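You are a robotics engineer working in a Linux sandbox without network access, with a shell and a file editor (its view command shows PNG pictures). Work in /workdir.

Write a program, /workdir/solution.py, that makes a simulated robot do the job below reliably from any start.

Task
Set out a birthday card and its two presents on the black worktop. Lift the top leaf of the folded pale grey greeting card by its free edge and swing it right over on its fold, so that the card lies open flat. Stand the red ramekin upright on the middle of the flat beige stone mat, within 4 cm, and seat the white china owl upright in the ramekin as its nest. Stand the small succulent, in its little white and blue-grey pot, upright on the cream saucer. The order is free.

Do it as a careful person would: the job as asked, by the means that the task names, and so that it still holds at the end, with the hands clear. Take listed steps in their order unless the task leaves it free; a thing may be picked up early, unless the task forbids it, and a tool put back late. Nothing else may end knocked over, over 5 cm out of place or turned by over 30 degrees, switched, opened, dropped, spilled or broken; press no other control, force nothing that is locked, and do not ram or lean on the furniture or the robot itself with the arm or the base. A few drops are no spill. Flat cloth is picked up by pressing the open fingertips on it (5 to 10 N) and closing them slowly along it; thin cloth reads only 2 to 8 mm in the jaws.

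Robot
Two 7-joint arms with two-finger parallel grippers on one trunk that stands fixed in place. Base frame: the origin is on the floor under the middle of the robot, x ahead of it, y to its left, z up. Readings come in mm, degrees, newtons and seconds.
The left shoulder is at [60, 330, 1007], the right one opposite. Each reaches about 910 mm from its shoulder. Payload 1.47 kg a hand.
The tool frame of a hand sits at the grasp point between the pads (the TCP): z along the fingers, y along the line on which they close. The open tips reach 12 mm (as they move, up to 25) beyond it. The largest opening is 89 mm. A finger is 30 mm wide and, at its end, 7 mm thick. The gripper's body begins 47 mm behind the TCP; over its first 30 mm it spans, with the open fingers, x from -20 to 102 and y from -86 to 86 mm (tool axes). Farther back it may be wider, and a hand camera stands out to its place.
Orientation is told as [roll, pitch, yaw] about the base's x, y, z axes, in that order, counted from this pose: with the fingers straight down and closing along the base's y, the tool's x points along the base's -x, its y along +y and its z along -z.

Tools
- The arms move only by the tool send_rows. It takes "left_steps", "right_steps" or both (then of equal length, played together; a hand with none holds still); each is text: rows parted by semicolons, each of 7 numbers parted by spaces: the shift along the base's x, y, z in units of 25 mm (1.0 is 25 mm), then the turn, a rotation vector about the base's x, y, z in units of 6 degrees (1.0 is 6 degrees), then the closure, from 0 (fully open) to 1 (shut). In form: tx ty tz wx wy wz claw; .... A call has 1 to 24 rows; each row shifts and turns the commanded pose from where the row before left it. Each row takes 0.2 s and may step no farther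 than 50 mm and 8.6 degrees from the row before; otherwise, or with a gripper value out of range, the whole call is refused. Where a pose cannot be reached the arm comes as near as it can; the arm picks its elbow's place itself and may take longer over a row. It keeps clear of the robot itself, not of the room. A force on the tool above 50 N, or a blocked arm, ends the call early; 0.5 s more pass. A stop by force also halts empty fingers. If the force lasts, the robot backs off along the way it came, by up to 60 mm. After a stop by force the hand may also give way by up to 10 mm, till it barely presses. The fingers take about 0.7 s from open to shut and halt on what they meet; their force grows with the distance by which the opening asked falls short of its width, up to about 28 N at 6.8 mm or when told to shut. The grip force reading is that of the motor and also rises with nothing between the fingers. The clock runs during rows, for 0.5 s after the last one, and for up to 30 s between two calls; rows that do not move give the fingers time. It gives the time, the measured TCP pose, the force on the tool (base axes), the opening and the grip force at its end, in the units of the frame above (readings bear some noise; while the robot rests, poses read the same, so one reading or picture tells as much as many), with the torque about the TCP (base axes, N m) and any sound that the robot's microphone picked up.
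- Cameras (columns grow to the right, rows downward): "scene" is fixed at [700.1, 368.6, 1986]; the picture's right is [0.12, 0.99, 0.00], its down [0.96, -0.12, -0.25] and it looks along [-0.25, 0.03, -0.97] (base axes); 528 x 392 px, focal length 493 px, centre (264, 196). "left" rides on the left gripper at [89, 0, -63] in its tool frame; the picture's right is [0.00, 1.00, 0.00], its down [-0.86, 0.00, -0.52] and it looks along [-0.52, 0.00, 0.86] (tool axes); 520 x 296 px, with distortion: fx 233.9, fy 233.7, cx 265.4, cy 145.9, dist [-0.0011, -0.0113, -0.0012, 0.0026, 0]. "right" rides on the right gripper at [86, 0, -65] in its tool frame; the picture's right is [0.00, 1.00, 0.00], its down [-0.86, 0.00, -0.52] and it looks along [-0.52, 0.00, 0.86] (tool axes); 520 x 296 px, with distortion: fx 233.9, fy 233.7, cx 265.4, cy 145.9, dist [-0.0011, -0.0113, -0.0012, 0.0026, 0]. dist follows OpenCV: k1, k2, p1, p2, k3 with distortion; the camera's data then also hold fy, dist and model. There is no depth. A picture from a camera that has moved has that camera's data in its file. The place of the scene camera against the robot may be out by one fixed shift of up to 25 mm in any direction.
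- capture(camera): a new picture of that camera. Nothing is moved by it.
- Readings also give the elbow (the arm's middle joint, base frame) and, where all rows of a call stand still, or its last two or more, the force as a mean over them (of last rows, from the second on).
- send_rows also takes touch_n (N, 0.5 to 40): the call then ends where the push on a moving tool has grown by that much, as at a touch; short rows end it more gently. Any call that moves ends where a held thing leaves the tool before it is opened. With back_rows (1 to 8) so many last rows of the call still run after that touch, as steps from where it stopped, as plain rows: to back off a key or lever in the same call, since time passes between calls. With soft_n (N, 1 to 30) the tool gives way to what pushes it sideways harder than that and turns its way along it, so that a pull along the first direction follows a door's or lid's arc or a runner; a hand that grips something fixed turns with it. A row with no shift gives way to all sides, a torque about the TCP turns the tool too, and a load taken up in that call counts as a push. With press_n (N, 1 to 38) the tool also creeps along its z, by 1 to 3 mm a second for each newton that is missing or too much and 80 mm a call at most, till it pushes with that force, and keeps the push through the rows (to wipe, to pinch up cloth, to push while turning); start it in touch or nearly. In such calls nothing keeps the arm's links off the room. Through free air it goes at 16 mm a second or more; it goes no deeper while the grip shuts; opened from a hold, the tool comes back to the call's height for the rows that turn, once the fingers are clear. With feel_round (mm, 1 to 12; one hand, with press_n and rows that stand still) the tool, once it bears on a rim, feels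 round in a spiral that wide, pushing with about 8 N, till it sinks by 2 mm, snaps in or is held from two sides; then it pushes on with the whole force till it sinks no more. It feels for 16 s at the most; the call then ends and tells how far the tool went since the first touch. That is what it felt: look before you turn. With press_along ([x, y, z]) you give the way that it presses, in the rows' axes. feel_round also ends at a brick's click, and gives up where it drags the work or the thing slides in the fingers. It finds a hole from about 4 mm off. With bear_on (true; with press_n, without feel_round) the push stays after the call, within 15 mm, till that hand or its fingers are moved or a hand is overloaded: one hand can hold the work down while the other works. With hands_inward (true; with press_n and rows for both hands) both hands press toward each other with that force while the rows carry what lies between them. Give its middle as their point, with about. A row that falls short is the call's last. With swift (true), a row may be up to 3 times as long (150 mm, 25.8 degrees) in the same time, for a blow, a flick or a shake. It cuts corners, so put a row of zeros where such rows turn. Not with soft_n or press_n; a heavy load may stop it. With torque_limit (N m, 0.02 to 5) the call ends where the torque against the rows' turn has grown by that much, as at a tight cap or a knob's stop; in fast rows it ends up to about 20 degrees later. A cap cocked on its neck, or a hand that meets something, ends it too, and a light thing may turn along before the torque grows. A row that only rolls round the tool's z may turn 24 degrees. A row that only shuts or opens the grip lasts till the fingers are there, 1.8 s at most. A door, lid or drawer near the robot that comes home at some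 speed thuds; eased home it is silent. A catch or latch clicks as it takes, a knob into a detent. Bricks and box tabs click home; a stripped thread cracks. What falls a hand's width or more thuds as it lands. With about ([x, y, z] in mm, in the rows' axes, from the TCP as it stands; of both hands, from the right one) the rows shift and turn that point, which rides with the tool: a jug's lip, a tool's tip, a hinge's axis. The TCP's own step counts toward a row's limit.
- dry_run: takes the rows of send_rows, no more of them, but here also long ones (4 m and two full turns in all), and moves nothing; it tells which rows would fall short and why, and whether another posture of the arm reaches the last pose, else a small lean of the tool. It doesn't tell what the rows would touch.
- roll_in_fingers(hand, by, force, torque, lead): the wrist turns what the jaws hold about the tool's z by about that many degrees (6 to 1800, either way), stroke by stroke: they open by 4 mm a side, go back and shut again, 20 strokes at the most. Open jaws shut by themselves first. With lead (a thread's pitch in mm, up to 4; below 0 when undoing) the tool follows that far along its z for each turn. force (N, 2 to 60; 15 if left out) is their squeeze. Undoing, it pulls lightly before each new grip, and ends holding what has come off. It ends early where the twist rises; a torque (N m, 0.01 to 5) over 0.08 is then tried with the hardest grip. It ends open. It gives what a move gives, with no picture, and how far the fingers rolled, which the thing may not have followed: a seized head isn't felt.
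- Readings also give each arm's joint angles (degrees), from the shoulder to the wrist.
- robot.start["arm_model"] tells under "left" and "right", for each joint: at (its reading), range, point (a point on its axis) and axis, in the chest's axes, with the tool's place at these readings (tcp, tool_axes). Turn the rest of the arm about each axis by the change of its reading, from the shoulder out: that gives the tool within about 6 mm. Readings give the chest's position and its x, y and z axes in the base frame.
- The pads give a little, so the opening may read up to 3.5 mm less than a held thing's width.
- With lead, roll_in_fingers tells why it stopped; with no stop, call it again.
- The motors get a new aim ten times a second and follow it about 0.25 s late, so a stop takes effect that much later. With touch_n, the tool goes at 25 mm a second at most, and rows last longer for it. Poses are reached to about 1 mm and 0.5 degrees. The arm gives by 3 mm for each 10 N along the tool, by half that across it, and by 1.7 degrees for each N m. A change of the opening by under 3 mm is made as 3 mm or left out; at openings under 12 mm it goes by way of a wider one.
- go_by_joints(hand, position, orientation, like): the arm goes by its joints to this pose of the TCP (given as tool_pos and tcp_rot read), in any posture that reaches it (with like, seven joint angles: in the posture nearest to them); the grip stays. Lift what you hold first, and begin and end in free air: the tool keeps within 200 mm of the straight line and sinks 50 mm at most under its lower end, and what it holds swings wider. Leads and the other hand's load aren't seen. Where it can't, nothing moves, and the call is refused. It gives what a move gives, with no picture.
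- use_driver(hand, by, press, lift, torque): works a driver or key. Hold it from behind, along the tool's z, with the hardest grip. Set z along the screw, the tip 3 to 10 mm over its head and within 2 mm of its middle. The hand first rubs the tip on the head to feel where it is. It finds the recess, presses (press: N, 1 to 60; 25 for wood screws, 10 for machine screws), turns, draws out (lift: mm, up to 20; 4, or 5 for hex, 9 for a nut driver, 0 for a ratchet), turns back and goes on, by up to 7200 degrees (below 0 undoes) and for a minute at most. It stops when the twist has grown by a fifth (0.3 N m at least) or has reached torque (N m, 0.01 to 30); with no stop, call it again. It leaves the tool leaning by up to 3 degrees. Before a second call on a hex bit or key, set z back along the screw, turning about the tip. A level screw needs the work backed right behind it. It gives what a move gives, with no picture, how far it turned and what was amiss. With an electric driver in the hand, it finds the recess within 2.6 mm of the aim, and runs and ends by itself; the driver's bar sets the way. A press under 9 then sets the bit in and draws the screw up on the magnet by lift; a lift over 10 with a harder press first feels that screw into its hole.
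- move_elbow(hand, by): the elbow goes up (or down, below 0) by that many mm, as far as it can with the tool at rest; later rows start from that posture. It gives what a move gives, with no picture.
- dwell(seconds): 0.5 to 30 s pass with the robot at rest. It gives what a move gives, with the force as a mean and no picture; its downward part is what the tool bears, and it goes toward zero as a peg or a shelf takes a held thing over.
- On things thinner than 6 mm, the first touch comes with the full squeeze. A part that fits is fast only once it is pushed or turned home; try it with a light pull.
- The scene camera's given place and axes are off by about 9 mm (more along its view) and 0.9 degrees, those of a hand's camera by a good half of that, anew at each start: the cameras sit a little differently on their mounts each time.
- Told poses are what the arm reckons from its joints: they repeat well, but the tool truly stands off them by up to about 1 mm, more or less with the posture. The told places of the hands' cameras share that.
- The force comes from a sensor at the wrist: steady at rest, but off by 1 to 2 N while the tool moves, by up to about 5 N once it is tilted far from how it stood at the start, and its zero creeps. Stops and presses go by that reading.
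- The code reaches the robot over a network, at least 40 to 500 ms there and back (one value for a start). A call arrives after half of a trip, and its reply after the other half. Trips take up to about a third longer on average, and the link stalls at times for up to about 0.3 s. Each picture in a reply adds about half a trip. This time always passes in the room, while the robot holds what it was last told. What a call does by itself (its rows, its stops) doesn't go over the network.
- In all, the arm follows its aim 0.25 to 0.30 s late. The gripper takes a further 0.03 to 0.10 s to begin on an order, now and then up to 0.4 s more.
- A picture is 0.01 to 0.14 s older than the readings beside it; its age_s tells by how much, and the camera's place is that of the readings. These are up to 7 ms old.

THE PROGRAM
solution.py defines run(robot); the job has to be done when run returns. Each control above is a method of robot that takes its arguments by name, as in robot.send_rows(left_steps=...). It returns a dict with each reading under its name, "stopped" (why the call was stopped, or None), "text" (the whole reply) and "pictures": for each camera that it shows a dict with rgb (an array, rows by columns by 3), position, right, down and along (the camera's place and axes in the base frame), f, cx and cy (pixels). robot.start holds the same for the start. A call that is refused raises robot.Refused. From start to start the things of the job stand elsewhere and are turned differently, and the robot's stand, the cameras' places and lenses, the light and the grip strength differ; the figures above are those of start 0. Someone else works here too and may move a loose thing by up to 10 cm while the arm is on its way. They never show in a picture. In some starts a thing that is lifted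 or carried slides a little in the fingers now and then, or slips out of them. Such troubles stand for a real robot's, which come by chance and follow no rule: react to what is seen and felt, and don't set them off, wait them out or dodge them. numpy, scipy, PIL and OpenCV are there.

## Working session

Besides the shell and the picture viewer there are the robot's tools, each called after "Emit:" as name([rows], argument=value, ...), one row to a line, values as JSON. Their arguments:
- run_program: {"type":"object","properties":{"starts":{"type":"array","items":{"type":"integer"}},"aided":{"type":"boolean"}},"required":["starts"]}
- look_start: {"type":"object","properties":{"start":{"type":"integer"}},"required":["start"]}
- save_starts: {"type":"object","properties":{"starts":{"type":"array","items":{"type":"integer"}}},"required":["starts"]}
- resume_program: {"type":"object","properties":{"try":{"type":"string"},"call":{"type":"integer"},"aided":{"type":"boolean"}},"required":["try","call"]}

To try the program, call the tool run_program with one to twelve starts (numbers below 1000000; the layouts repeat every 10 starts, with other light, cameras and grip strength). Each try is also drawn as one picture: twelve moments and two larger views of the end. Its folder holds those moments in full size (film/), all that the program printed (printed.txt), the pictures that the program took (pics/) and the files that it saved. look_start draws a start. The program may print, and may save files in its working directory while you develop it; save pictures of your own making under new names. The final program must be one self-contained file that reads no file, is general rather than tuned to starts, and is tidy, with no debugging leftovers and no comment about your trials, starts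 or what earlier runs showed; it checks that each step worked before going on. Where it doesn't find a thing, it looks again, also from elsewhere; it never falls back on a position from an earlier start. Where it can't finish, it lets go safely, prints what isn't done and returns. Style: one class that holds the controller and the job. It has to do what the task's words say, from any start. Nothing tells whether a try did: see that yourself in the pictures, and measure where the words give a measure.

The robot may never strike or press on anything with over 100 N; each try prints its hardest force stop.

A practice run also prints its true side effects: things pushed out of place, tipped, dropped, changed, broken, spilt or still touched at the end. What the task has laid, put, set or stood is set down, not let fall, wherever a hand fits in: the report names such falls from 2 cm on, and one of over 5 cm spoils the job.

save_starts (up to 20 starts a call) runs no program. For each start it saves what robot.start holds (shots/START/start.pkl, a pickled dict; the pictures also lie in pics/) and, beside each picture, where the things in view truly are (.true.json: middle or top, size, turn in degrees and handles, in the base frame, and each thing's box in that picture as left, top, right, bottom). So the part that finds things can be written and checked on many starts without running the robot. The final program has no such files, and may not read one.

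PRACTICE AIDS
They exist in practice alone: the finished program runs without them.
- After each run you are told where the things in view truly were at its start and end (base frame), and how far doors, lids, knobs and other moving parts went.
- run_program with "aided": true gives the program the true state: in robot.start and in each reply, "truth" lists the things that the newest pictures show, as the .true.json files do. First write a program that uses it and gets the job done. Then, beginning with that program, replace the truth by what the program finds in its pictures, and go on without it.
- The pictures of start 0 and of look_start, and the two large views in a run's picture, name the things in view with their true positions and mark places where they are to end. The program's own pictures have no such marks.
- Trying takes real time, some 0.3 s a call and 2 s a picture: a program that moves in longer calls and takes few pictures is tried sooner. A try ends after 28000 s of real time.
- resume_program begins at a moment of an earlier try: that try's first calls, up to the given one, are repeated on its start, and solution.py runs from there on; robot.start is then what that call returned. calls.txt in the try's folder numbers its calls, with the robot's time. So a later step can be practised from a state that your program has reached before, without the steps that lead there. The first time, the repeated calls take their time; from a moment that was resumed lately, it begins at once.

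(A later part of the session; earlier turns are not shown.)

```bash
cd /workdir; ls; ls runs; wc dev/main.py dev/tail.py; cat tools/build.sh; cat dev/main.py | sed -n 1,330p
```

```text
dev
pics
runs
shots
solution.py
start0
tools
view
002_start14
003_start15
004_start15
005_start13
006_start13
007_start20
007_start21
007_start24
008_start20
008_start32
008_start33
009_start33
009_start35
009_start36
009_start37
009_start38
009_start39
009_start41
009_start44
009_start50
009_start52
  802  4889 40102 dev/main.py
   83   554  5024 dev/tail.py
  885  5443 45126 total
#!/bin/sh
cd /workdir; cat dev/main.py dev/tail.py > solution.py; python3 -c "import ast;ast.parse(open('solution.py').read())"
"""Sets out a birthday card and its two presents on the worktop.

Things are found by matching their outlines in the pictures of the left hand's camera.
The left hand carries the presents, low over the worktop, and sets them down by touch.
It also raises the card's top leaf and holds the lower one while the right hand swings it over.

Lengths are in mm and angles in degrees. A hand's pose is (point, rotation matrix); a thing's
place is (x, y, z, heading, fold angle), taken under its middle or, for the card, on its fold.
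"""
import itertools
from types import SimpleNamespace

import cv2
import numpy as np
from scipy.optimize import least_squares
from scipy.sparse import coo_matrix
from scipy.sparse.csgraph import dijkstra
from scipy.spatial.transform import Rotation

TABLE = 910.0
SHOULDER = {"left": np.array([60.0, 330.0, 1007.0]), "right": np.array([60.0, -330.0, 1007.0])}
CAMERA = np.array([89.0, 0.0, -63.0])
UP = np.array([0.0, 0.0, 1.0])
DOWN = np.diag([-1.0, 1.0, -1.0])
WIDE = 89.0
LEAF, SPINE = 147.0, 105.0
PALE, RED, BLUE = range(3)
TRIES = 7

# sure: outline score that proves the thing; seat: height of the floor that it offers, out to `room`;
# grip, aside: where the fingers take it; widths: what they then read; off: how far off its base it may end.
THINGS = {
    "ramekin": SimpleNamespace(sure=0.36, radius=45, top=46, seat=8, room=25, base="mat", off=22,
                               grip=40, aside=39.5, opening=42, widths=(3, 16)),
    "owl": SimpleNamespace(sure=0.43, radius=31, top=96, base="ramekin", off=13,
                           grip=67, aside=0, opening=WIDE, widths=(46, 68)),
    "succulent": SimpleNamespace(sure=0.46, radius=39, top=93, base="saucer", off=13,
                                 grip=52, aside=0, opening=WIDE, widths=(70, 83)),
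    "saucer": SimpleNamespace(sure=0.42, radius=75, top=20, seat=6, room=45),
    "mat": SimpleNamespace(sure=0.56, radius=128, top=8, seat=8, room=105),
    "card": SimpleNamespace(sure=0.50),
}


def turn(axes, degrees):
    return Rotation.from_euler(axes, degrees, degrees=True).as_matrix()


def attitude(yaw, lean=0.0):
    """Fingers down, leaning away from the robot."""
    return turn("z", yaw) @ turn("y", -lean) @ DOWN


def bearing(point):
    """Direction of a point from the left shoulder."""
    x, y = point[:2] - SHOULDER["left"][:2]
    return np.degrees(np.arctan2(y, x))


def apart(a, b):
    return np.linalg.norm(a[..., :2] - b[..., :2], axis=-1)


def slack(hand, point, rot):
    """How much reach the arm has to spare at a pose."""
    wrist = point - 247 * rot[:, 2] - SHOULDER[hand]
    return 649 - np.hypot(wrist @ rot[:, 2], np.linalg.norm(wrist @ rot[:, :2]) - 76)


class Job:
    """The controller and the job. A step that goes wrong raises RuntimeError and is tried again."""

    def __init__(self, robot):
        self.robot = robot
        self.now = robot.start
        self.opening = {"left": WIDE, "right": WIDE}
        self.mount = None
        self.at = {}
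        self.load = None
        self.seated = set()
        self.bumps = 0

    # Moving

    def pose(self, hand):
        return np.array(self.now[hand + "_tool_pos"]), turn("xyz", self.now[hand + "_tcp_rot"]) @ DOWN

    def width(self, hand):
        return self.now[hand + "_grip_width"]

    def follow(self, hand, poses, step=40, miss=8, **options):
        """Leads a hand through poses; tells whether a touch that was asked for ended the move."""
        point, rot = self.pose(hand)
        rows = []
        for goal, aim in poses:
            shift, spin = goal - point, Rotation.from_matrix(aim @ rot.T).as_rotvec(degrees=True)
            count = int(np.ceil(max(np.linalg.norm(shift) / step, np.linalg.norm(spin) / 8, 1e-3)))
            row = [*shift / count / 25, *spin / count / 6, 1 - self.opening[hand] / WIDE]
            rows += [" ".join(f"{value:.4f}" for value in row)] * count
            point, rot = goal, aim
        for first in range(0, len(rows), 24):
            self.now = self.robot.send_rows(**{hand + "_steps": ";".join(rows[first:first + 24])}, **options)
            if self.now["stopped"]:
                if "as much as was asked" in self.now["stopped"]:
                    return True
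                raise RuntimeError(self.now["stopped"])
        if np.linalg.norm(self.pose(hand)[0] - point) > miss:
            raise RuntimeError(f"the {hand} hand fell short")
        return False

    def shift(self, hand, by, **options):
        point, rot = self.pose(hand)
        return self.follow(hand, [(point + by, rot)], **options)

    def grip(self, hand, opening):
        self.opening[hand] = opening
        self.shift(hand, 0)
        return self.width(hand)

    def rise(self, hand):
        """Draws a hand back along its fingers and up, clear of all that stands on the worktop."""
        point, rot = self.pose(hand)
        height = TABLE + 160 - point[2]
        if height > 15:
            back = point - rot[:, 2] * min(height / max(-rot[2, 2], 0.1), 40 + 80 * (rot[2, 2] < -0.85))
            self.follow(hand, [(back, rot), (np.array([*back[:2], TABLE + 160]), rot)], step=20, miss=40)

    def rest(self, hand, heading=0):
        """Takes a hand to a high place near its shoulder, with the elbow back in the arm's plane."""
        self.rise(hand)
        side = 1 if hand == "left" else -1
        point = SHOULDER[hand] + turn("z", heading) @ np.array([380, 0, 190.0])
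        self.now = self.robot.go_by_joints(hand=hand, position=point.tolist(), orientation=[0, 0, heading - 30],
                                           like=[-side * heading, -15, 0, 96, 0, 99, side * 150])

    def travel(self, point, rot):
        """Takes the empty left hand to a pose above the things."""
        self.rise("left")
        if abs(self.now["left_joint angles"][2]) > 35:
            self.rest("left", bearing(point))
        self.follow("left", [(point, rot)], miss=25)

    # Outlines: edge points, their directions (the stronger side on the left), which show, and their colour layer

    @staticmethod
    def round_outline(name, away, height):
        """Outline of a round thing at the origin, for eyes at (away, 0, height)."""
        zero = np.zeros_like(away)
        parts = []

        def arc(radius, z, middle, half, count, layer, sign=1):
            a = middle + half * np.linspace(-1, 1, 2 * count + 1)[1::2] + zero
            points = np.stack([radius * np.cos(a), radius * np.sin(a), z + 0 * a], -1)
            parts.append((points, sign * np.cross(UP, points), (half > 0) + 0 * a, layer))

        def wall(low, high, count, layer):
            (r0, z0), (r1, z1) = low, high
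            graze = np.arccos(((r0 + (r1 - r0) / (z1 - z0) * (height - z0)) / away).clip(-1, 1))
            t = np.linspace(0, 1, 2 * count + 1)[1::2] + zero
            for side in (-1, 1):
                out = np.stack([np.cos(graze) + 0 * t, side * np.sin(graze) + 0 * t, 0 * t], -1)
                along = (r1 - r0) * out + (z1 - z0) * UP
                parts.append((r0 * out + z0 * UP + t[..., None] * along, side * along, (graze > 0.5) + 0 * t, layer))
            return graze

        def ball(z, radius, other_z, other_radius):
            ray, other = (np.stack([-away, zero, level - height], -1) for level in (z, other_z))
            distance = np.linalg.norm(ray, axis=-1, keepdims=True).clip(radius + 5)
            across = np.array([0, 1.0, 0])
            up = np.cross(across, ray / distance)
            a = np.linspace(0, 2 * np.pi, 28, endpoint=False)[:, None]
            rim = radius / np.sqrt(1 - (radius / distance) ** 2) * (np.cos(a) * across + np.sin(a) * up)
            passes = np.linalg.norm(np.cross(ray + rim, other), axis=-1) / np.linalg.norm(ray + rim, axis=-1)
            parts.append((rim + z * UP, np.cos(a) * up - np.sin(a) * across, passes > other_radius, PALE))

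        if name == "ramekin":
            arc(42.8, 2, 0, wall((42.8, 2), (45.5, 42), 3, RED), 10, RED)
            arc(42.4, 47, 0, np.pi / 2, 12, RED, -1)
            arc(40, 47, 0, np.pi / 2, 10, PALE, -1)
            arc(42.4, 47, np.pi, np.pi / 2, 8, PALE)
        elif name == "succulent":
            graze = wall((39, 35.5), (39, 71), 5, PALE)
            arc(39, 1, 0, graze, 6, BLUE)
            arc(39, 35.5, 0, graze, 12, PALE)
            arc(33.5, 71, 0, 1.5, 8, PALE, -1)
        elif name == "saucer":
            arc(75, 20, 0, np.pi, 40, PALE)
        else:
            ball(67, 30.5, 27, 31.5)
            ball(27, 31.5, 67, 30.5)
        points, directions, shown, layers = zip(*parts)
        layers = np.repeat(layers, [part.shape[1] for part in shown])
        return np.hstack(points), np.hstack(directions), np.hstack(shown), layers

    @staticmethod
    def rectangle(x, near, far, z, count):
        corners = np.array([(x, near, z), (x, far, z), (-x, far, z), (-x, near, z)], float)
        sides = np.roll(corners, -1, 0) - corners
        t = np.linspace(0, 1, 2 * count + 1)[1::2, None]
        return (corners[:, None] + t * sides[:, None]).reshape(-1, 3), np.repeat(sides, count, 0)

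    def card_outline(self, eyes, angles):
        """Outline of the card with its fold along x; an edge that lies against the other leaf doesn't show."""
        edge, along = self.rectangle(SPINE / 2, 0, LEAF, 0, 8)
        leaves = [turn("x", 0 * angles[:, None]), turn("x", angles[:, None])]
        parts = []
        for own, other in (leaves, leaves[::-1]):
            points = edge[:24] @ own.transpose(0, 2, 1)
            source, target = eyes[:, None] @ other, points @ other
            hit = source + (target - source) * source[..., 2:] / (source - target + 1e-6)[..., 2:]
            facing = np.sign((eyes * own[..., 2]).sum(1))[:, None, None]
            clear = (np.abs(hit[..., :2] - [0, LEAF / 2]) > [SPINE / 2, LEAF / 2]).any(-1)
            parts.append((points, facing * along[:24] @ own.transpose(0, 2, 1), clear))
        parts.append((edge[24:] + 0 * facing, along[24:] + 0 * facing, np.repeat(facing[..., 0] > 0, 8, 1)))
        return *map(np.hstack, zip(*parts)), PALE

    def outline(self, name, places, eye):
        offsets = eye - places[:, :3]
        facing_eye = np.degrees(np.arctan2(offsets[:, 1], offsets[:, 0]))
        frames = turn("z", (places[:, 3] if name in ("mat", "card") else facing_eye)[:, None])
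        eyes = (offsets[:, None] @ frames)[:, 0]
        if name == "mat":
            points, directions, shown, layers = *self.rectangle(100, -82.5, 82.5, 8, 10), 1.0, PALE
        elif name == "card":
            points, directions, shown, layers = self.card_outline(eyes, places[:, 4])
        else:
            points, directions, shown, layers = self.round_outline(name, eyes[:, :1] + 1e-3, eyes[:, 2:])
        back = frames.transpose(0, 2, 1)
        return places[:, None, :3] + points @ back, directions @ back, shown, layers

    # Seeing

    @staticmethod
    def camera(picture, mount):
        """Place and axes of a camera that sits off its told pose by mount: a shift and a turn."""
        axes = np.array([picture[key] for key in ("right", "down", "along")], float)
        return picture["position"] + mount[:3] @ axes, Rotation.from_rotvec(mount[3:], degrees=True).as_matrix() @ axes

    @staticmethod
    def project(view, points):
        local = (points - view.eye) @ view.axes.T
        rays = local[..., :2] / local[..., 2:].clip(1)
        return rays * view.lens.diagonal()[:2] + view.lens[:2, 2], rays

    def hide(self, view, points):
        """Leaves the part of a view that these points span out of all further matching."""
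        hull = cv2.convexHull(self.project(view, points)[0].clip(-2000, 2000).astype(np.int32))
        for layer in np.split(view.edges, 3):
            cv2.fillConvexPoly(layer, hull, (0, 0, 0))

    def look(self):
        """Takes a picture with the left hand and works out its edges, evened out for light and shade."""
        picture = self.robot.capture(camera="left")["pictures"]["left"]
        lens = np.array([[picture["f"], 0, picture["cx"]], [0, picture.get("fy", picture["f"]), picture["cy"]], [0, 0, 1]])
        rows, columns = picture["rgb"].shape[:2]
        maps = cv2.initUndistortRectifyMap(lens, np.array(picture.get("dist", np.zeros(5))), None, lens,
                                           (columns, rows), cv2.CV_32FC1)
        rgb = cv2.remap(picture["rgb"].astype(np.float32), *maps, cv2.INTER_LINEAR, borderMode=cv2.BORDER_REPLICATE)
        eye, axes = self.camera(picture, np.zeros(6) if self.mount is None else self.mount)
        blur = max(1.3, 380 / max(eye[2] - TABLE, 110))
        inside = np.pad(np.ones((rows - 6, columns - 6, 1), np.float32), ((3, 3), (3, 3), (0, 0)))
        layers = []
        for layer in (rgb.min(2), 3 * (rgb[..., 0] - rgb[..., 1]), 2 * (rgb[..., 2] - rgb[..., 0])):
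            slope = np.dstack(np.gradient(cv2.GaussianBlur(layer, (0, 0), blur))[::-1])
            steepest = cv2.dilate(np.linalg.norm(slope, axis=2), np.ones((2 * round(2.3 * blur) + 1,) * 2))
            layers.append(np.dstack([slope / (steepest[..., None] + 1.7 / blur), inside]) * inside)
        view = SimpleNamespace(picture=picture, lens=lens, eye=eye, axes=axes, rows=rows, columns=columns,
                               edges=np.vstack(layers).astype(np.float32))
        point, rot = self.pose("left")
        half = self.width("left") / 2
        tip = 26 - half ** 2 / 160
        for side in (-1, 1):
            finger = [(x, side * (half + y), z) for x in (-17, 17) for y, z in ((-1, tip), (10, tip), (-1, -50), (42, -50))]
            self.hide(view, point + np.array(finger) @ rot.T)
        return view

    def match(self, name, places, views):
        """Scores each place, up to 1, by how well the thing's outline there fits the edges in the views."""
        if len(places) > 4000:
            return np.concatenate([self.match(name, part, views) for part in np.array_split(places, 2)])
        total = seen = whole = 0
        for view in views:
            points, directions, shown, layers = self.outline(name, places, view.eye)
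            pixels, rays = self.project(view, points)
            along = directions @ view.axes.T
            du, dv = np.moveaxis(along[..., :2] - rays * along[..., 2:], -1, 0)
            u, v = pixels[..., 0].clip(0, view.columns), pixels[..., 1].clip(0, view.rows - 1) + view.rows * layers
            found = cv2.remap(view.edges, u.astype(np.float32), v.astype(np.float32), cv2.INTER_LINEAR)
            gu, gv, inside = np.moveaxis(found, -1, 0)
            fit = (gu * dv - gv * du) / (np.hypot(du, dv) + 1e-6)
            counted = np.maximum(shown, 0.5 * (name == "card")) + 0 * inside
            total = total + (shown * fit ** 3 / (gu * gu + gv * gv + 1e-6)).sum(1)
            seen = seen + (counted * inside).sum(1)
            whole = np.maximum(whole, counted.sum(1))
        return total / np.maximum(seen, 0.7 * whole + 1)

    def standing(self, name, places):
        """The places, each at the height of what the thing would stand on there."""
        places = np.array(places, float)
        places[..., 2] = TABLE
        if hasattr(THINGS[name], "base"):
            for base in ("mat", "saucer", "ramekin"):
                if base != name and base in self.at:
                    on = apart(places, self.at[base]) < THINGS[base].room
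                    places[..., 2] = np.where(on, self.at[base][2] + THINGS[base].seat, places[..., 2])
        return places

    def search(self, name, views, centre, spans, steps, count=3):
        """The best places and their scores, from a grid round centre. Without a step in z the thing stands."""
        def scored(places):
            places = places if steps[2] else self.standing(name, places)
            return places, self.match(name, places, views)

        lines = [c + s * np.arange(-(w // s), w // s + 1) if s else [c] for c, w, s in zip(centre, spans, steps)]
        grid, scores = scored(np.stack(np.meshgrid(*lines), -1).reshape(-1, 5))
        moves = np.array(list(itertools.product(*[(0, -s, s) if s else (0,) for s in steps])))
        found = []
        for _ in range(count):
            place, scale = grid[scores.argmax()], 0.5
            scores[(np.abs(grid - place) <= 2.5 * np.array(steps) + [0, 0, 99, 0, 0]).all(1)] = -1
            for _ in range(12):
                near, fits = scored(place + scale * moves)
                place = near[fits.argmax()]
                scale /= 2 if fits.argmax() == 0 else 1
                if scale < 0.05:
                    break
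            found.append((place, fits.max()))
        return sorted(found, key=lambda pair: -pair[1])

    def spot(self, name, views):
```

```bash
cd /workdir; sed -n '331,$p' dev/main.py
```

```text
        """Checks a thing at its known place and, failing that, round it; gives the score, 0 if it isn't seen."""
        known, sure = self.at[name], THINGS[name].sure
        turning = name in ("mat", "card")
        if not any((np.abs(self.project(view, known[:3])[1]) < [2.0, 1.5]).all() for view in views):
            return 0
        place, score = self.search(name, views, known, (6, 6, 0, 0, 0), (3, 3, 0, 2 * turning, 0), 1)[0]
        if score < sure + 0.1:
            step = 7 if turning else 4
            other, better = self.search(name, views, known, (112, 112, 0, 18, 0), (step, step, 0, 6 * turning, 0))[0]
            if better > max(sure, score + 0.05):
                place, score = other, better
        if score < sure / 2:
            return 0
        self.at[name] = place
        return score

    def confirm(self, name, tolerance):
        """Takes a picture and makes sure that the thing is still where the hand is going."""
        known = self.at[name]
        if not self.spot(name, [self.look()]) or apart(known, self.at[name]) > tolerance:
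            raise RuntimeError(f"the {name} is no longer where it was")

    def view(self, target, distance, swing, aside=0.0):
        """Looks at a point, with the hand turned by swing from the arm's direction."""
        for lean in range(0, 45, 5):
            rot = attitude(bearing(target) - swing, lean)
            ray = rot @ np.array([-0.42, aside, 0.91])
            point = target - distance * ray / np.linalg.norm(ray) - rot @ CAMERA
            point[2] = max(point[2], TABLE + 160)
            if slack("left", point, rot) > 25:
                break
        self.opening["left"] = WIDE
        self.travel(point, rot)
        return self.look()

    def survey(self, variant=0):
        """Views of the whole worktop from high up; each variant looks from other places."""
        headings, lean = (((-14, 22, 58), 2), ((68, 38, 5, -30), 10), ((-25, 12, 48), -8))[variant]
        self.opening["left"] = WIDE
        views = []
        for heading in headings:
            self.travel(SHOULDER["left"] + turn("z", heading) @ np.array([295 + 4 * lean, 0, 280.0]), attitude(heading - 15, lean))
            views.append(self.look())
        return views

    def candidates(self, name, views):
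        """The likeliest places of a thing anywhere in the left arm's field."""
        if name == "card":
            angle = self.at[name][4] if name in self.at else 32
            return self.search(name, views, (450, 160, 0, 0, angle), (230, 300, 0, 30, 0), (9, 9, 0, 6, 3))
        steps = (10, 10, 0, 7.5, 0) if name == "mat" else (6, 6, 0, 0, 0)
        return self.search(name, views, (500, 370, 0, 0, 0), (300, 540, 0, 90, 0), steps, 5)[:3]

    def inspect(self, name, least):
        """Looks at a thing closely, from other sides if need be; tells whether it showed with the least score."""
        for swing in (20, 60, 35):
            known = self.at[name]
            if name == "card":
                middle = known[:3] + turn("z", known[3]) @ np.array([0, 40, 20.0])
                views = [self.view(middle, 290, swing + 35), self.view(middle, 290, swing - 5)]
                self.at[name] = self.search(name, views, [*known[:4], 100], (5, 5, 0, 0, 84), (5, 5, 0, 2, 4))[0][0]
                if self.match(name, self.at[name][None], views)[0] < THINGS[name].sure:
                    self.at[name] = known
            else:
                views = [self.view(known[:3] + THINGS[name].top / 2 * UP, 270, swing)]
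            score = self.spot(name, views)
            if score > least and apart(known, self.at[name]) < 30:
                return True
        return False

    def find(self, name):
        """Makes sure where a thing is; if it isn't at its known place, searches the worktop for it."""
        if name in self.at and self.inspect(name, 0):
            return
        known = dict(self.at)
        for variant in range(3):
            for place, score in self.candidates(name, self.survey(variant)):
                self.at[name] = place
                if score > 0.6 * THINGS[name].sure and self.inspect(name, THINGS[name].sure):
                    return
                self.at = dict(known)
        raise RuntimeError(f"the {name} can't be found")

    def overview(self):
        """Brings the places of all things up to date."""
        views = self.survey()
        for name in ("mat", "saucer", "ramekin", "succulent", "owl", "card"):
            if name in self.at:
                self.spot(name, views)
                continue
            place, score = self.candidates(name, views)[0]
            if score > THINGS[name].sure:
                self.at[name] = place
            else:
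                self.find(name)

    def calibrate(self):
        """Finds how the hand's camera really sits on its mount, from the ramekin as seen from four sides."""
        self.find("ramekin")
        foot, middle = self.at["ramekin"], 35 * UP
        sightings = []
        for distance, swing, aside in ((290, 20, 0.45), (200, 80, -0.3), (200, 150, 0.3), (200, 20, 0)):
            view = self.view(foot[:3] + middle, distance, swing, aside)
            place, score = self.search("ramekin", [view], foot, (28, 28, 12, 0, 0), (4, 4, 6, 0, 0))[0]
            if score < THINGS["ramekin"].sure:
                raise RuntimeError("the ramekin doesn't show from all sides")
            sightings.append((view.picture, view.axes @ (place[:3] + middle - view.eye)))

        def misfit(guess):
            errors = [guess[:3] / 5, guess[3:6] / 0.4]
            for picture, seen in sightings:
                eye, axes = self.camera(picture, guess[:6])
                error, ray = axes @ ([*guess[6:], foot[2]] + middle - eye) - seen, seen / np.linalg.norm(seen)
                errors.append((error - 0.8 * ray * (ray @ error)) / 0.4)
            return np.concatenate(errors)

        fit = least_squares(misfit, [*np.zeros(6), *foot[:2]])
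        if np.abs(fit.fun).max() > 5:
            raise RuntimeError("the views of the ramekin don't agree")
        self.mount = fit.x[:6]
        self.at["ramekin"] = np.array([*fit.x[6:], *foot[2:]])

    # Planning

    @staticmethod
    def hand_balls(opening):
        """Balls (x, y, z, radius) in the tool frame that cover the fingers, the gripper's body and the camera."""
        balls = [(x, side * (opening / 2 + 7), z, 9)
                 for side in (-1, 1) for x in (-8, 8) for z in (20 - opening ** 2 / 700, -5, -24)]
        balls += [(0, side * (40 + 0.4 * opening), -40 - 0.3 * opening, 12) for side in (-1, 1)]
        balls += [(2, y, -66, 24) for y in (-28, 0, 28)] + [(-42, 0, -90, 20), (89, 0, -78, 22)]
        return np.array(balls, float)

    def obstacles(self, without):
        """Upright cylinders (x, y, radius, top) that cover the other things."""
        posts = [(*place[:2], THINGS[name].radius, place[2] + THINGS[name].top)
                 for name, place in self.at.items() if name not in (without, "card")]
        if without != "card":
            angle = self.at["card"][4]
            for radius, along in itertools.product((40, 85, 130), (-32, 0, 32)):
                x, y, z = self.on_leaf(angle, radius, along)
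                posts.append((x, y, 24, z + 17 * np.sin(np.radians(angle))))
        return np.array(posts)

    def best_yaw(self, name, foot, lean, side):
        """The hand's best turn for holding a thing at foot: its cost, the reach to spare there, and the yaw."""
        thing, posts = THINGS[name], self.obstacles(name)
        balls = self.hand_balls(thing.opening)
        liked = (0, -40, 25, -75)[self.bumps % 4]
        options = []
        for swing in range(15, 121, 5):
            yaw = bearing(foot) - swing
            rot = attitude(yaw, lean)
            point = foot[:3] + thing.grip * UP + side * thing.aside * rot[:, 1]
            centres = np.array([point + (balls[:, :3] - [0, 0, back]) @ rot.T for back in (0, 40)])[:, :, None]
            gaps = np.hypot((apart(centres, posts) - posts[:, 2]).clip(0), (centres[..., 2] - posts[:, 3]).clip(0))
            room = (np.minimum(gaps, centres[..., 2] - TABLE + 10) - balls[:, 3:]).min()
            reach = min(slack("left", point + 55 * UP, rot), slack("left", point - 95 * rot[:, 2], rot))
            cost = 3 * max(0, 18 - room) + 3 * max(0, 20 - reach) + 0.1 * abs(yaw - liked) + 0.3 * max(0, 25 - swing)
            options.append((cost, reach, yaw))
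        return min(options)

    def plan_grasp(self, name):
        """Lean and side of the grasp that suits both where the thing stands and where it is to go."""
        ends = self.at[name], self.seat(name)
        return min(itertools.product((0, 10, 20, 30, 40), (-1, 1) if THINGS[name].aside else (0,)),
                   key=lambda grasp: 0.25 * grasp[0] + sum(self.best_yaw(name, foot, *grasp)[0] for foot in ends))

    def route(self, goal, last_yaw):
        """Hand poses that take the load to a place above goal, low over the worktop and round the other things."""
        load, start = self.load, self.foot()[:3]
        rot = self.pose("left")[1]
        first_yaw = np.degrees(np.arctan2(-rot[0, 1], rot[1, 1]))
        radius, posts = THINGS[load.name].radius, self.obstacles(load.name)
        balls = self.hand_balls(load.width)
        offsets = np.vstack([(balls[:, :3] - load.hold) @ attitude(0, load.lean).T, radius * UP])
        radii = np.append(balls[:, 3], radius)
        span = goal[:2] - start[:2]

        def yaw_at(xy):
            return first_yaw + (last_yaw - first_yaw) * (1 - ((goal[:2] - xy) @ span / max(span @ span, 1)).clip(0, 1))

        def height_at(xy, margin):
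            turned = np.exp(1j * np.radians(yaw_at(xy)))[:, None] * (offsets[:, 0] + 1j * offsets[:, 1])
            need = np.full(len(xy), TABLE + 30)
            for x, y, post_radius, top in posts:
                gap = np.abs((xy - [x, y]) @ [[1], [1j]] + turned) - post_radius - radii
                need = np.maximum(need, (top + 18 + radii - offsets[:, 2] - 4 * (gap - margin).clip(0)).max(1))
            return need

        ends = np.array([load.trail[0][:2], start[:2], goal[:2]])
        xs, ys = map(np.arange, ends.min(0) - [40, 100], ends.max(0) + [20, 100], (10, 10))
        cells = np.stack(np.meshgrid(xs, ys, indexing="ij"), -1).reshape(-1, 2)
        cost = 1 + (height_at(cells, 15) - TABLE - 30) / 10 + (height_at(cells, 45) - TABLE - 30) / 150
        cost += 0.3 * (cells[:, 0] < ends[0, 0] - 5)
        index = np.arange(len(cells)).reshape(len(xs), len(ys))
        links = []
        for dx, dy in ((0, 1), (1, 0), (1, 1), (1, -1), (1, 2), (1, -2), (2, 1), (2, -1)):
            a = index[:len(xs) - dx, max(0, -dy):len(ys) - max(0, dy)].ravel()
            b = a + dx * len(ys) + dy
            links.append((np.hypot(dx, dy) * (cost[a] + cost[b]), a, b))
        weights, a, b = map(np.concatenate, zip(*links))
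        path, last = [apart(cells, start).argmin()], apart(cells, goal).argmin()
        towards = dijkstra(coo_matrix((weights, (a, b)), (len(cells),) * 2), False, last, True)[1]
        while path[-1] != last:
            path.append(towards[path[-1]])
        xy = np.vstack([start[:2], cells[path[1:-1]], goal[:2]])
        xy[1:-1] = (xy[:-2] + xy[1:-1] + xy[2:]) / 3
        rots = [attitude(yaw, load.lean) for yaw in yaw_at(xy)]
        return [(np.array([*p, z]) - rot @ load.hold, rot) for p, z, rot in zip(xy, height_at(xy, 15), rots)]

    # The presents

    def seat(self, name):
        base = THINGS[name].base
        return self.at[base][:3] + THINGS[base].seat * UP

    def foot(self):
        """The place of the thing in the hand."""
        point, rot = self.pose("left")
        return np.array([*point + rot @ self.load.hold, 0, 0])

    def is_free(self, foot):
        posts = self.obstacles(self.load.name)
        return (apart(posts, foot) - posts[:, 2]).min() > THINGS[self.load.name].radius + 5

    def pick(self, name):
        thing = THINGS[name]
        lean, side = self.plan_grasp(name)
        rot = attitude(self.best_yaw(name, self.at[name], lean, side)[2], lean)
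        hold = -thing.grip * UP @ rot - [0, side * thing.aside, 0]
        self.opening["left"] = thing.opening
        self.travel(self.at[name][:3] - rot @ (hold + [0, 0, 105]), rot)
        self.confirm(name, 15)
        point = self.at[name][:3] - rot @ hold
        if self.follow("left", [(point - 80 * rot[:, 2], rot), (point, rot)], step=5, touch_n=5):
            self.bumps += 1
            raise RuntimeError(f"the fingers touched something on their way round the {name}")
        self.confirm(name, 6)
        width = self.grip("left", 0)
        if not thing.widths[0] < width < thing.widths[1]:
            raise RuntimeError(f"the fingers missed the {name}")
        point, rot = self.pose("left")
        hold[[0, 2]] = ((self.at[name][:3] - point) @ rot)[[0, 2]]
        self.load = SimpleNamespace(name=name, hold=hold, lean=lean, side=side, width=width, slid=0, trail=[self.at[name]])
        self.seated.discard(name)
        self.bumps = 0

    def watch_load(self):
        """Checks by feel and sight that the load sits in the fingers; gives the view past it."""
        load, foot = self.load, self.foot()
        self.at[load.name] = foot
        if abs(self.width("left") - load.width) > 5:
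            raise RuntimeError(f"the {load.name} slipped out")
        view = self.look()
        slides = np.arange(0, min(THINGS[load.name].top - THINGS[load.name].grip, foot[2] - TABLE) + 16, 1.5)
        scores = self.match(load.name, foot - np.outer(slides, [0, 0, 1, 0, 0]), [view])
        slide = slides[scores.argmax()] if scores.max() > scores[:3].max() + 0.12 else 0
        load.hold = load.hold - slide * UP @ self.pose("left")[1]
        load.slid += slide
        if load.slid > 14 and self.is_free(foot):
            raise RuntimeError(f"the {load.name} slid in the fingers")
        self.hide(view, self.outline(load.name, self.foot()[None], view.eye)[0][0])
        return view

    def carry(self):
        """Takes the load over its base in short stages, with a look at it and at the things round it after each."""
        load = self.load
        base = THINGS[load.name].base
        for stage in range(30):
            goal = self.seat(load.name)
            _, reach, yaw = self.best_yaw(load.name, goal, load.lean, load.side)
            if reach < -5:
                raise RuntimeError(f"the {base} is out of reach with this grasp")
            poses = self.route(goal, yaw)
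            count = 1 if stage == 0 else 6 if len(poses) > 9 else 9
            self.follow("left", poses[:count], step=25 if stage else 12)
            view = self.watch_load()
            load.trail.append(self.foot())
            seen = {name: self.spot(name, [view]) for name in THINGS if name != load.name}
            if count >= len(poses) and apart(self.foot(), self.seat(load.name)) < 3.5:
                if not seen[base]:
                    raise RuntimeError(f"the {base} doesn't show under the {load.name}")
                return
        raise RuntimeError(f"the {load.name} doesn't get over the {base}")

    def lower(self, floor):
        """Lowers the load till it is borne; gives how far above the floor that happened."""
        point, rot = self.pose("left")
        drop = max(self.foot()[2] - floor, 0)
        depths = (*np.arange(5, drop - 8, 5), *np.arange(max(drop - 8, 2), drop + 16, 2))
        if not self.follow("left", [(point - depth * UP, rot) for depth in depths], miss=20, touch_n=3):
            return -np.inf
        return self.foot()[2] - floor

    def release(self):
        name = self.load.name
        self.at[name] = self.standing(name, self.foot())
        self.load = None
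        self.grip("left", THINGS[name].opening)
        self.rise("left")

    def put(self, name):
        self.overview()
        self.pick(name)
        self.carry()
        if not -12 < self.lower(self.seat(name)[2]) < 22:
            raise RuntimeError(f"the {name} didn't come to stand on the {THINGS[name].base}")
        self.release()
        self.seated.add(name)

    def is_put(self, name):
        thing = THINGS[name]
        self.find(thing.base)
        self.find(name)
        return name in self.seated and apart(self.at[name], self.at[thing.base]) < thing.off

    # The card

    def on_leaf(self, angle, radius, along=0.0):
        card = self.at["card"]
        return card[:3] + turn("xz", [angle, card[3]]) @ np.array([along, radius, 1.0])

    def at_edge(self, angle, radius, tilt, skew=0.0, along=0.0):
        """Hand pose at the top leaf's free edge, with the fingers in the plane of a leaf at angle tilt."""
        return self.on_leaf(angle, radius, along), turn("yxz", [-skew, tilt - 90, self.at["card"][3]]) @ DOWN

    def pinch(self, hand):
        if not 0.15 < self.grip(hand, 0) < 3:
            raise RuntimeError(f"the {hand} hand missed the card's edge")

    def raise_leaf(self):
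        """The left hand takes the free edge and lifts it as far as the lower leaf stays down by itself."""
        angle = self.at["card"][4]
        self.opening["left"] = 36
        point, rot = self.at_edge(angle, LEAF + 55, angle)
        self.follow("left", [(point + 80 * UP, rot), (point, rot)])
        self.confirm("card", 10)
        self.follow("left", [self.at_edge(angle, LEAF + 2, angle)], step=15)
        self.confirm("card", 8)
        self.pinch("left")
        self.follow("left", [self.at_edge(a, LEAF + 3, a) for a in np.linspace(angle, 57, 6)[1:]])
        self.grip("left", 28)
        self.at["card"][4] = 57

    def hold_card(self):
        """The left hand's shut fingertips press lightly on the lower leaf."""
        frame = turn("z", self.at["card"][3])
        rot = frame @ turn("x", -40) @ DOWN
        self.opening["left"] = 0
        self.follow("left", [(self.on_leaf(0, 182, 12) + 100 * UP, rot)])
        self.confirm("card", 10)
        self.follow("left", [(self.on_leaf(0, 122, 12) + 8 * UP - 25 * rot[:, 2], rot)], step=25)
        if not self.shift("left", -16 * UP, step=1.5, touch_n=3):
            raise RuntimeError("the fingertips didn't meet the card")
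        self.confirm("card", 8)

    def room_for_card(self):
        """The least shift that gives the card a clear place to lie open."""
        card, posts = self.at["card"], self.obstacles("card")
        shifts = np.array(list(itertools.product(range(-20, 61, 4), range(-32, 151, 4), [0])), float)
        local = (posts[:, :2] - card[:2] - shifts[:, None, :2]) @ turn("z", card[3])[:2, :2]
        gaps = (np.linalg.norm((np.abs(local) - [SPINE / 2, LEAF]).clip(0), axis=2) - posts[:, 2]).min(1)
        if gaps[~shifts.any(1)] > 5:
            return np.zeros(3)
        return shifts[(np.linalg.norm(shifts, axis=1) + 20 * (12 - gaps).clip(0)).argmin()]

    def swing_leaf(self):
        """The right hand takes the free edge and swings it over, to where the leaf sinks flat by its own weight."""
        def reachable(angle):
            for skew in range(0, 50, 5):
                point, rot = self.at_edge(angle, LEAF + 2, max(angle, 90), skew, -15)
                if min(slack("right", point, rot), slack("right", point - 60 * rot[:, 2], rot)) > 20:
                    break
            return point, rot, skew

        angle = self.at["card"][4]
        upright = max(angle, 90)
        self.rest("right", 45)
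        self.opening["right"] = 40
        point, rot, _ = reachable(angle)
        self.follow("right", [(point - 60 * rot[:, 2], rot)])
        self.follow("right", [reachable(a)[:2] for a in np.linspace(angle, upright, 7)], step=15)
        self.pinch("right")
        skew = reachable(upright)[2]
        self.follow("right", [self.at_edge(a, LEAF + 2, a, skew, -15) for a in np.linspace(upright, 158, 15)[1:]])
        self.grip("right", 20)
        self.at["card"][4] = 180
        point, rot = self.pose("right")
        self.follow("right", [(point - 40 * rot[:, 2], rot)], step=10)
        self.follow("right", [(point - 40 * rot[:, 2] + 130 * UP, attitude(0, 10))])
        self.rest("right")

    def open_card(self):
        """Takes the card one stage on from how it lies now."""
        angle, shift = self.at["card"][4], self.room_for_card()
        if angle < 50:
            self.raise_leaf()
        elif shift.any():
            self.hold_card()
            self.shift("left", shift, step=4)
            self.at["card"][:3] += shift
        elif angle < 150:
            self.hold_card()
            self.swing_leaf()
        else:
            raise RuntimeError("the card's leaf doesn't sink flat")

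    def is_open(self):
        self.find("card")
        return self.at["card"][4] > 175

    # The job

    def let_go(self):
        """Sets down what is held at the last free place on its way, and takes both hands clear."""
        if self.load:
            if self.width("left") > 2:
                places = [self.foot(), *self.load.trail[::-1]]
                place = next((p for p in places if self.is_free(p)), places[-1])
                if apart(place, self.foot()) > 5:
                    yaw = self.best_yaw(self.load.name, place, self.load.lean, self.load.side)[2]
                    self.follow("left", self.route(place, yaw), step=25)
                self.lower(self.standing(self.load.name, place)[2])
            self.release()
        for hand in ("right", "left"):
            if self.opening[hand] < 28 and self.width(hand) > 0.15:
                self.grip(hand, 28)
            self.rest(hand)

    def achieve(self, is_done, act):
        """Acts till a check shows that the step is done; tells whether it came to that and whether it had to act."""
        acted = False
        for tries_left in range(TRIES, -1, -1):
            try:
                if self.load:
                    self.let_go()
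                if is_done():
                    return True, acted
                if tries_left:
                    acted = True
                    act()
            except (RuntimeError, self.robot.Refused) as trouble:
                print("Trouble:", trouble)
                try:
                    self.let_go()
                except (RuntimeError, self.robot.Refused) as hindrance:
                    print("Trouble in letting go:", hindrance)
        return False, acted

    def run(self):
        steps = {
            "the camera's calibration": (lambda: self.mount is not None, self.calibrate),
            "finding all things": (lambda: len(self.at) == len(THINGS), self.overview),
            "the ramekin on the mat": (lambda: self.is_put("ramekin"), lambda: self.put("ramekin")),
            "the owl in the ramekin": (lambda: self.is_put("owl"), lambda: self.put("owl")),
            "the succulent on the saucer": (lambda: self.is_put("succulent"), lambda: self.put("succulent")),
            "the card open flat": (self.is_open, self.open_card),
        }
        self.let_go()
        undone = set()
        for _ in range(3):
            results = {step: self.achieve(*how) for step, how in steps.items() if step not in undone}
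            undone |= {step for step, (done, _) in results.items() if not done}
            if not any(acted for _, acted in results.values()):
                break
        self.let_go()
        print("Not done: " + ", ".join(sorted(undone)) if undone else "All done.")


def run(robot):
    Job(robot).run()
```

```bash
cd /workdir; cat dev/tail.py; cat tools/logs.py tools/mont.py
```

```text
# ---------------- dev logging (not part of the final program)
import pickle as _pk, time as _time, builtins as _b
np.set_printoptions(suppress=True, precision=1, linewidth=200)
_DBG = open("dbg.txt", "w")
def dbg(*a):
    _DBG.write(" ".join(str(x) for x in a) + "\n"); _DBG.flush()
def print(*a):
    dbg("!!", *a); _b.print(*[str(x)[:150] for x in a])

class _Spy:
    def __init__(self, robot):
        self._r = robot; self.truth = {}; self.job = None; self.Refused = robot.Refused; self.start = robot.start; self.note(robot.start)
    def note(self, o):
        names = {"white china owl": "owl", "small succulent": "succulent", "stone plant mat": "mat", "greeting card": "card", "greeting card back leaf": "leaf"}
        for t in o.get("truth") or []:
            n = names.get(t["name"], t["name"])
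            if "top" in t:
                if n != "saucer": continue
                t = dict(centre=t["top"], foot_top_z=[t["top"][2] - 6], yaw=t["yaw"], tilt=0)
            old = self.truth.get(n); j = self.job
            if old and n in THINGS and not (j and j.load and j.load.name == n) and np.hypot(*(np.array(old["centre"]) - t["centre"])[:2]) > 6:
                dbg("!! MOVED", n, old["centre"], old["yaw"], "->", t["centre"], t["yaw"], "t", o.get("t"), "tcp", o.get("left_tool_pos"))
            self.truth[n] = t
        return o
    def __getattr__(self, k):
        f = getattr(self._r, k)
        return lambda **kw: self.note(f(**kw))
    def true(self, n):
        t = self.truth
        if n == "card":
            if "leaf" not in t: return None
            l = t["leaf"]; return np.array([*l["pivot"][:2], TABLE, np.degrees(np.arctan2(l["axis"][1], l["axis"][0])), l["now"]])
        if n not in t: return None
        z = t[n]["centre"][2] - dict(ramekin=23, owl=48, succulent=46.5, mat=4).get(n, 0)
        return np.array([*t[n]["centre"][:2], TABLE if n == "saucer" else z, t[n]["yaw"] if n == "mat" else 0, 0])

class _Dev(Job):
    log = []
    def err(self, n, p):
        t = self.robot.true(n)
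        if t is None: return ""
        e = p - t; e[3] = (e[3] + 90) % 180 - 90
        return f"err {e[[0,1,2,3,4] if n == 'card' else [0,1,2]]}" + (" !! BIG" if np.abs(e).max() > 6 else "")
    def look(self):
        import sys
        v = super().look(); p = v.picture; f = sys._getframe(1); tag = []
        while f and len(tag) < 4:
            if f.f_code.co_name not in ("w", "<lambda>"): tag.append(f.f_code.co_name)
            f = f.f_back
        self.log.append(dict(tag="<".join(tag), cam="left", pic={k: x for k, x in p.items() if k != "rgb"}, png=cv2.imencode(".png", p["rgb"])[1], truth=dict(self.robot.truth),
            at={k: x.copy() for k, x in self.at.items()}, mount=self.mount, load=self.load and (self.load.name, self.load.hold.copy()),
            state={k: x for k, x in self.now.items() if k not in ("pictures", "truth", "text", "arm_model")}))
        dbg(f"#{len(self.log) - 1} t={self.now['t']}", "<".join(tag), np.array(self.now["left_tool_pos"]), "j3", self.now["left_joint angles"][2])
        return v
    def spot(self, name, views):
        was = self.at[name]; t0 = _time.process_time(); s = super().spot(name, views)
        if s or _time.process_time() - t0 > .1: dbg("    spot", name, round(float(s), 2), self.err(name, self.at[name]), "!! JUMP" if apart(was, self.at[name]) > 12 else "", f"{_time.process_time() - t0:.1f}s")
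        return s
    def candidates(self, name, views):
        c = super().candidates(name, views); dbg("    cand", name, [(p[:2].round().tolist(), round(float(s), 2)) for p, s in c], self.err(name, c[0][0])); return c
    def calibrate(self):
        super().calibrate(); dbg("mount", self.mount.round(2).tolist(), self.err("ramekin", self.at["ramekin"]))
    def plan_grasp(self, name):
        g = super().plan_grasp(name); dbg("grasp", name, g, np.array(self.best_yaw(name, self.at[name], *g)), np.array(self.best_yaw(name, self.seat(name), *g))); return g
    def watch_load(self):
        try: return super().watch_load()
        finally:
            n = self.load.name; dbg("    load", n, "slid", self.load.slid, "h", round(self.foot()[2] - TABLE), self.err(n, self.foot()), "tilt", self.robot.truth.get(n, {}).get("tilt"), "w", self.width("left"), "F", self.now["left_force"])
    def lower(self, floor):
        r = super().lower(floor); dbg("    lower", self.load.name, round(float(r), 1), self.err(self.load.name, self.foot()), "F", self.now["left_force"]); return r
    def pinch(self, hand):
        try: super().pinch(hand)
        finally: dbg("    pinch", hand, self.width(hand), self.err("card", self.at["card"]), self.now[hand + "_joint angles"])
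    def room_for_card(self):
        r = super().room_for_card(); dbg("card", self.at["card"], "shift", r); return r

def run(robot):
    spy = _Spy(robot); job = spy.job = _Dev(spy)
    try: job.run()
    finally:
        _pk.dump(job.log, open("log.pkl", "wb")); dbg("END t", job.now["t"], "pictures", len(job.log), "cpu", round(_time.process_time()))
import pickle, cv2, numpy as np
def load(path):
    L=pickle.load(open(path,'rb'))
    for e in L:
        e['pic']['rgb']=cv2.imdecode(e['png'],1)
    return L
import sys, cv2, numpy as np
def mont(ims, cols, scale=1.0, labels=None):
    h=max(i.shape[0] for i in ims); w=max(i.shape[1] for i in ims)
    rows=(len(ims)+cols-1)//cols
    H=int(h*scale);W=int(w*scale)
    out=np.zeros((rows*H,cols*W,3),np.uint8)
    for k,i in enumerate(ims):
        j=cv2.resize(i,(int(i.shape[1]*scale),int(i.shape[0]*scale)),interpolation=cv2.INTER_CUBIC if scale>1 else cv2.INTER_AREA)
        if labels: cv2.putText(j,str(labels[k]),(3,14),0,0.5,(0,255,255),1)
        out[k//cols*H:k//cols*H+j.shape[0],k%cols*W:k%cols*W+j.shape[1]]=j
    return out
if __name__=='__main__':
    out,cols,scale=sys.argv[1],int(sys.argv[2]),float(sys.argv[3])
    fs=sys.argv[4:]
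    cv2.imwrite(out,mont([cv2.imread(f) for f in fs],cols,scale,['/'.join(f.split('/')[-3::2]) for f in fs]))
```

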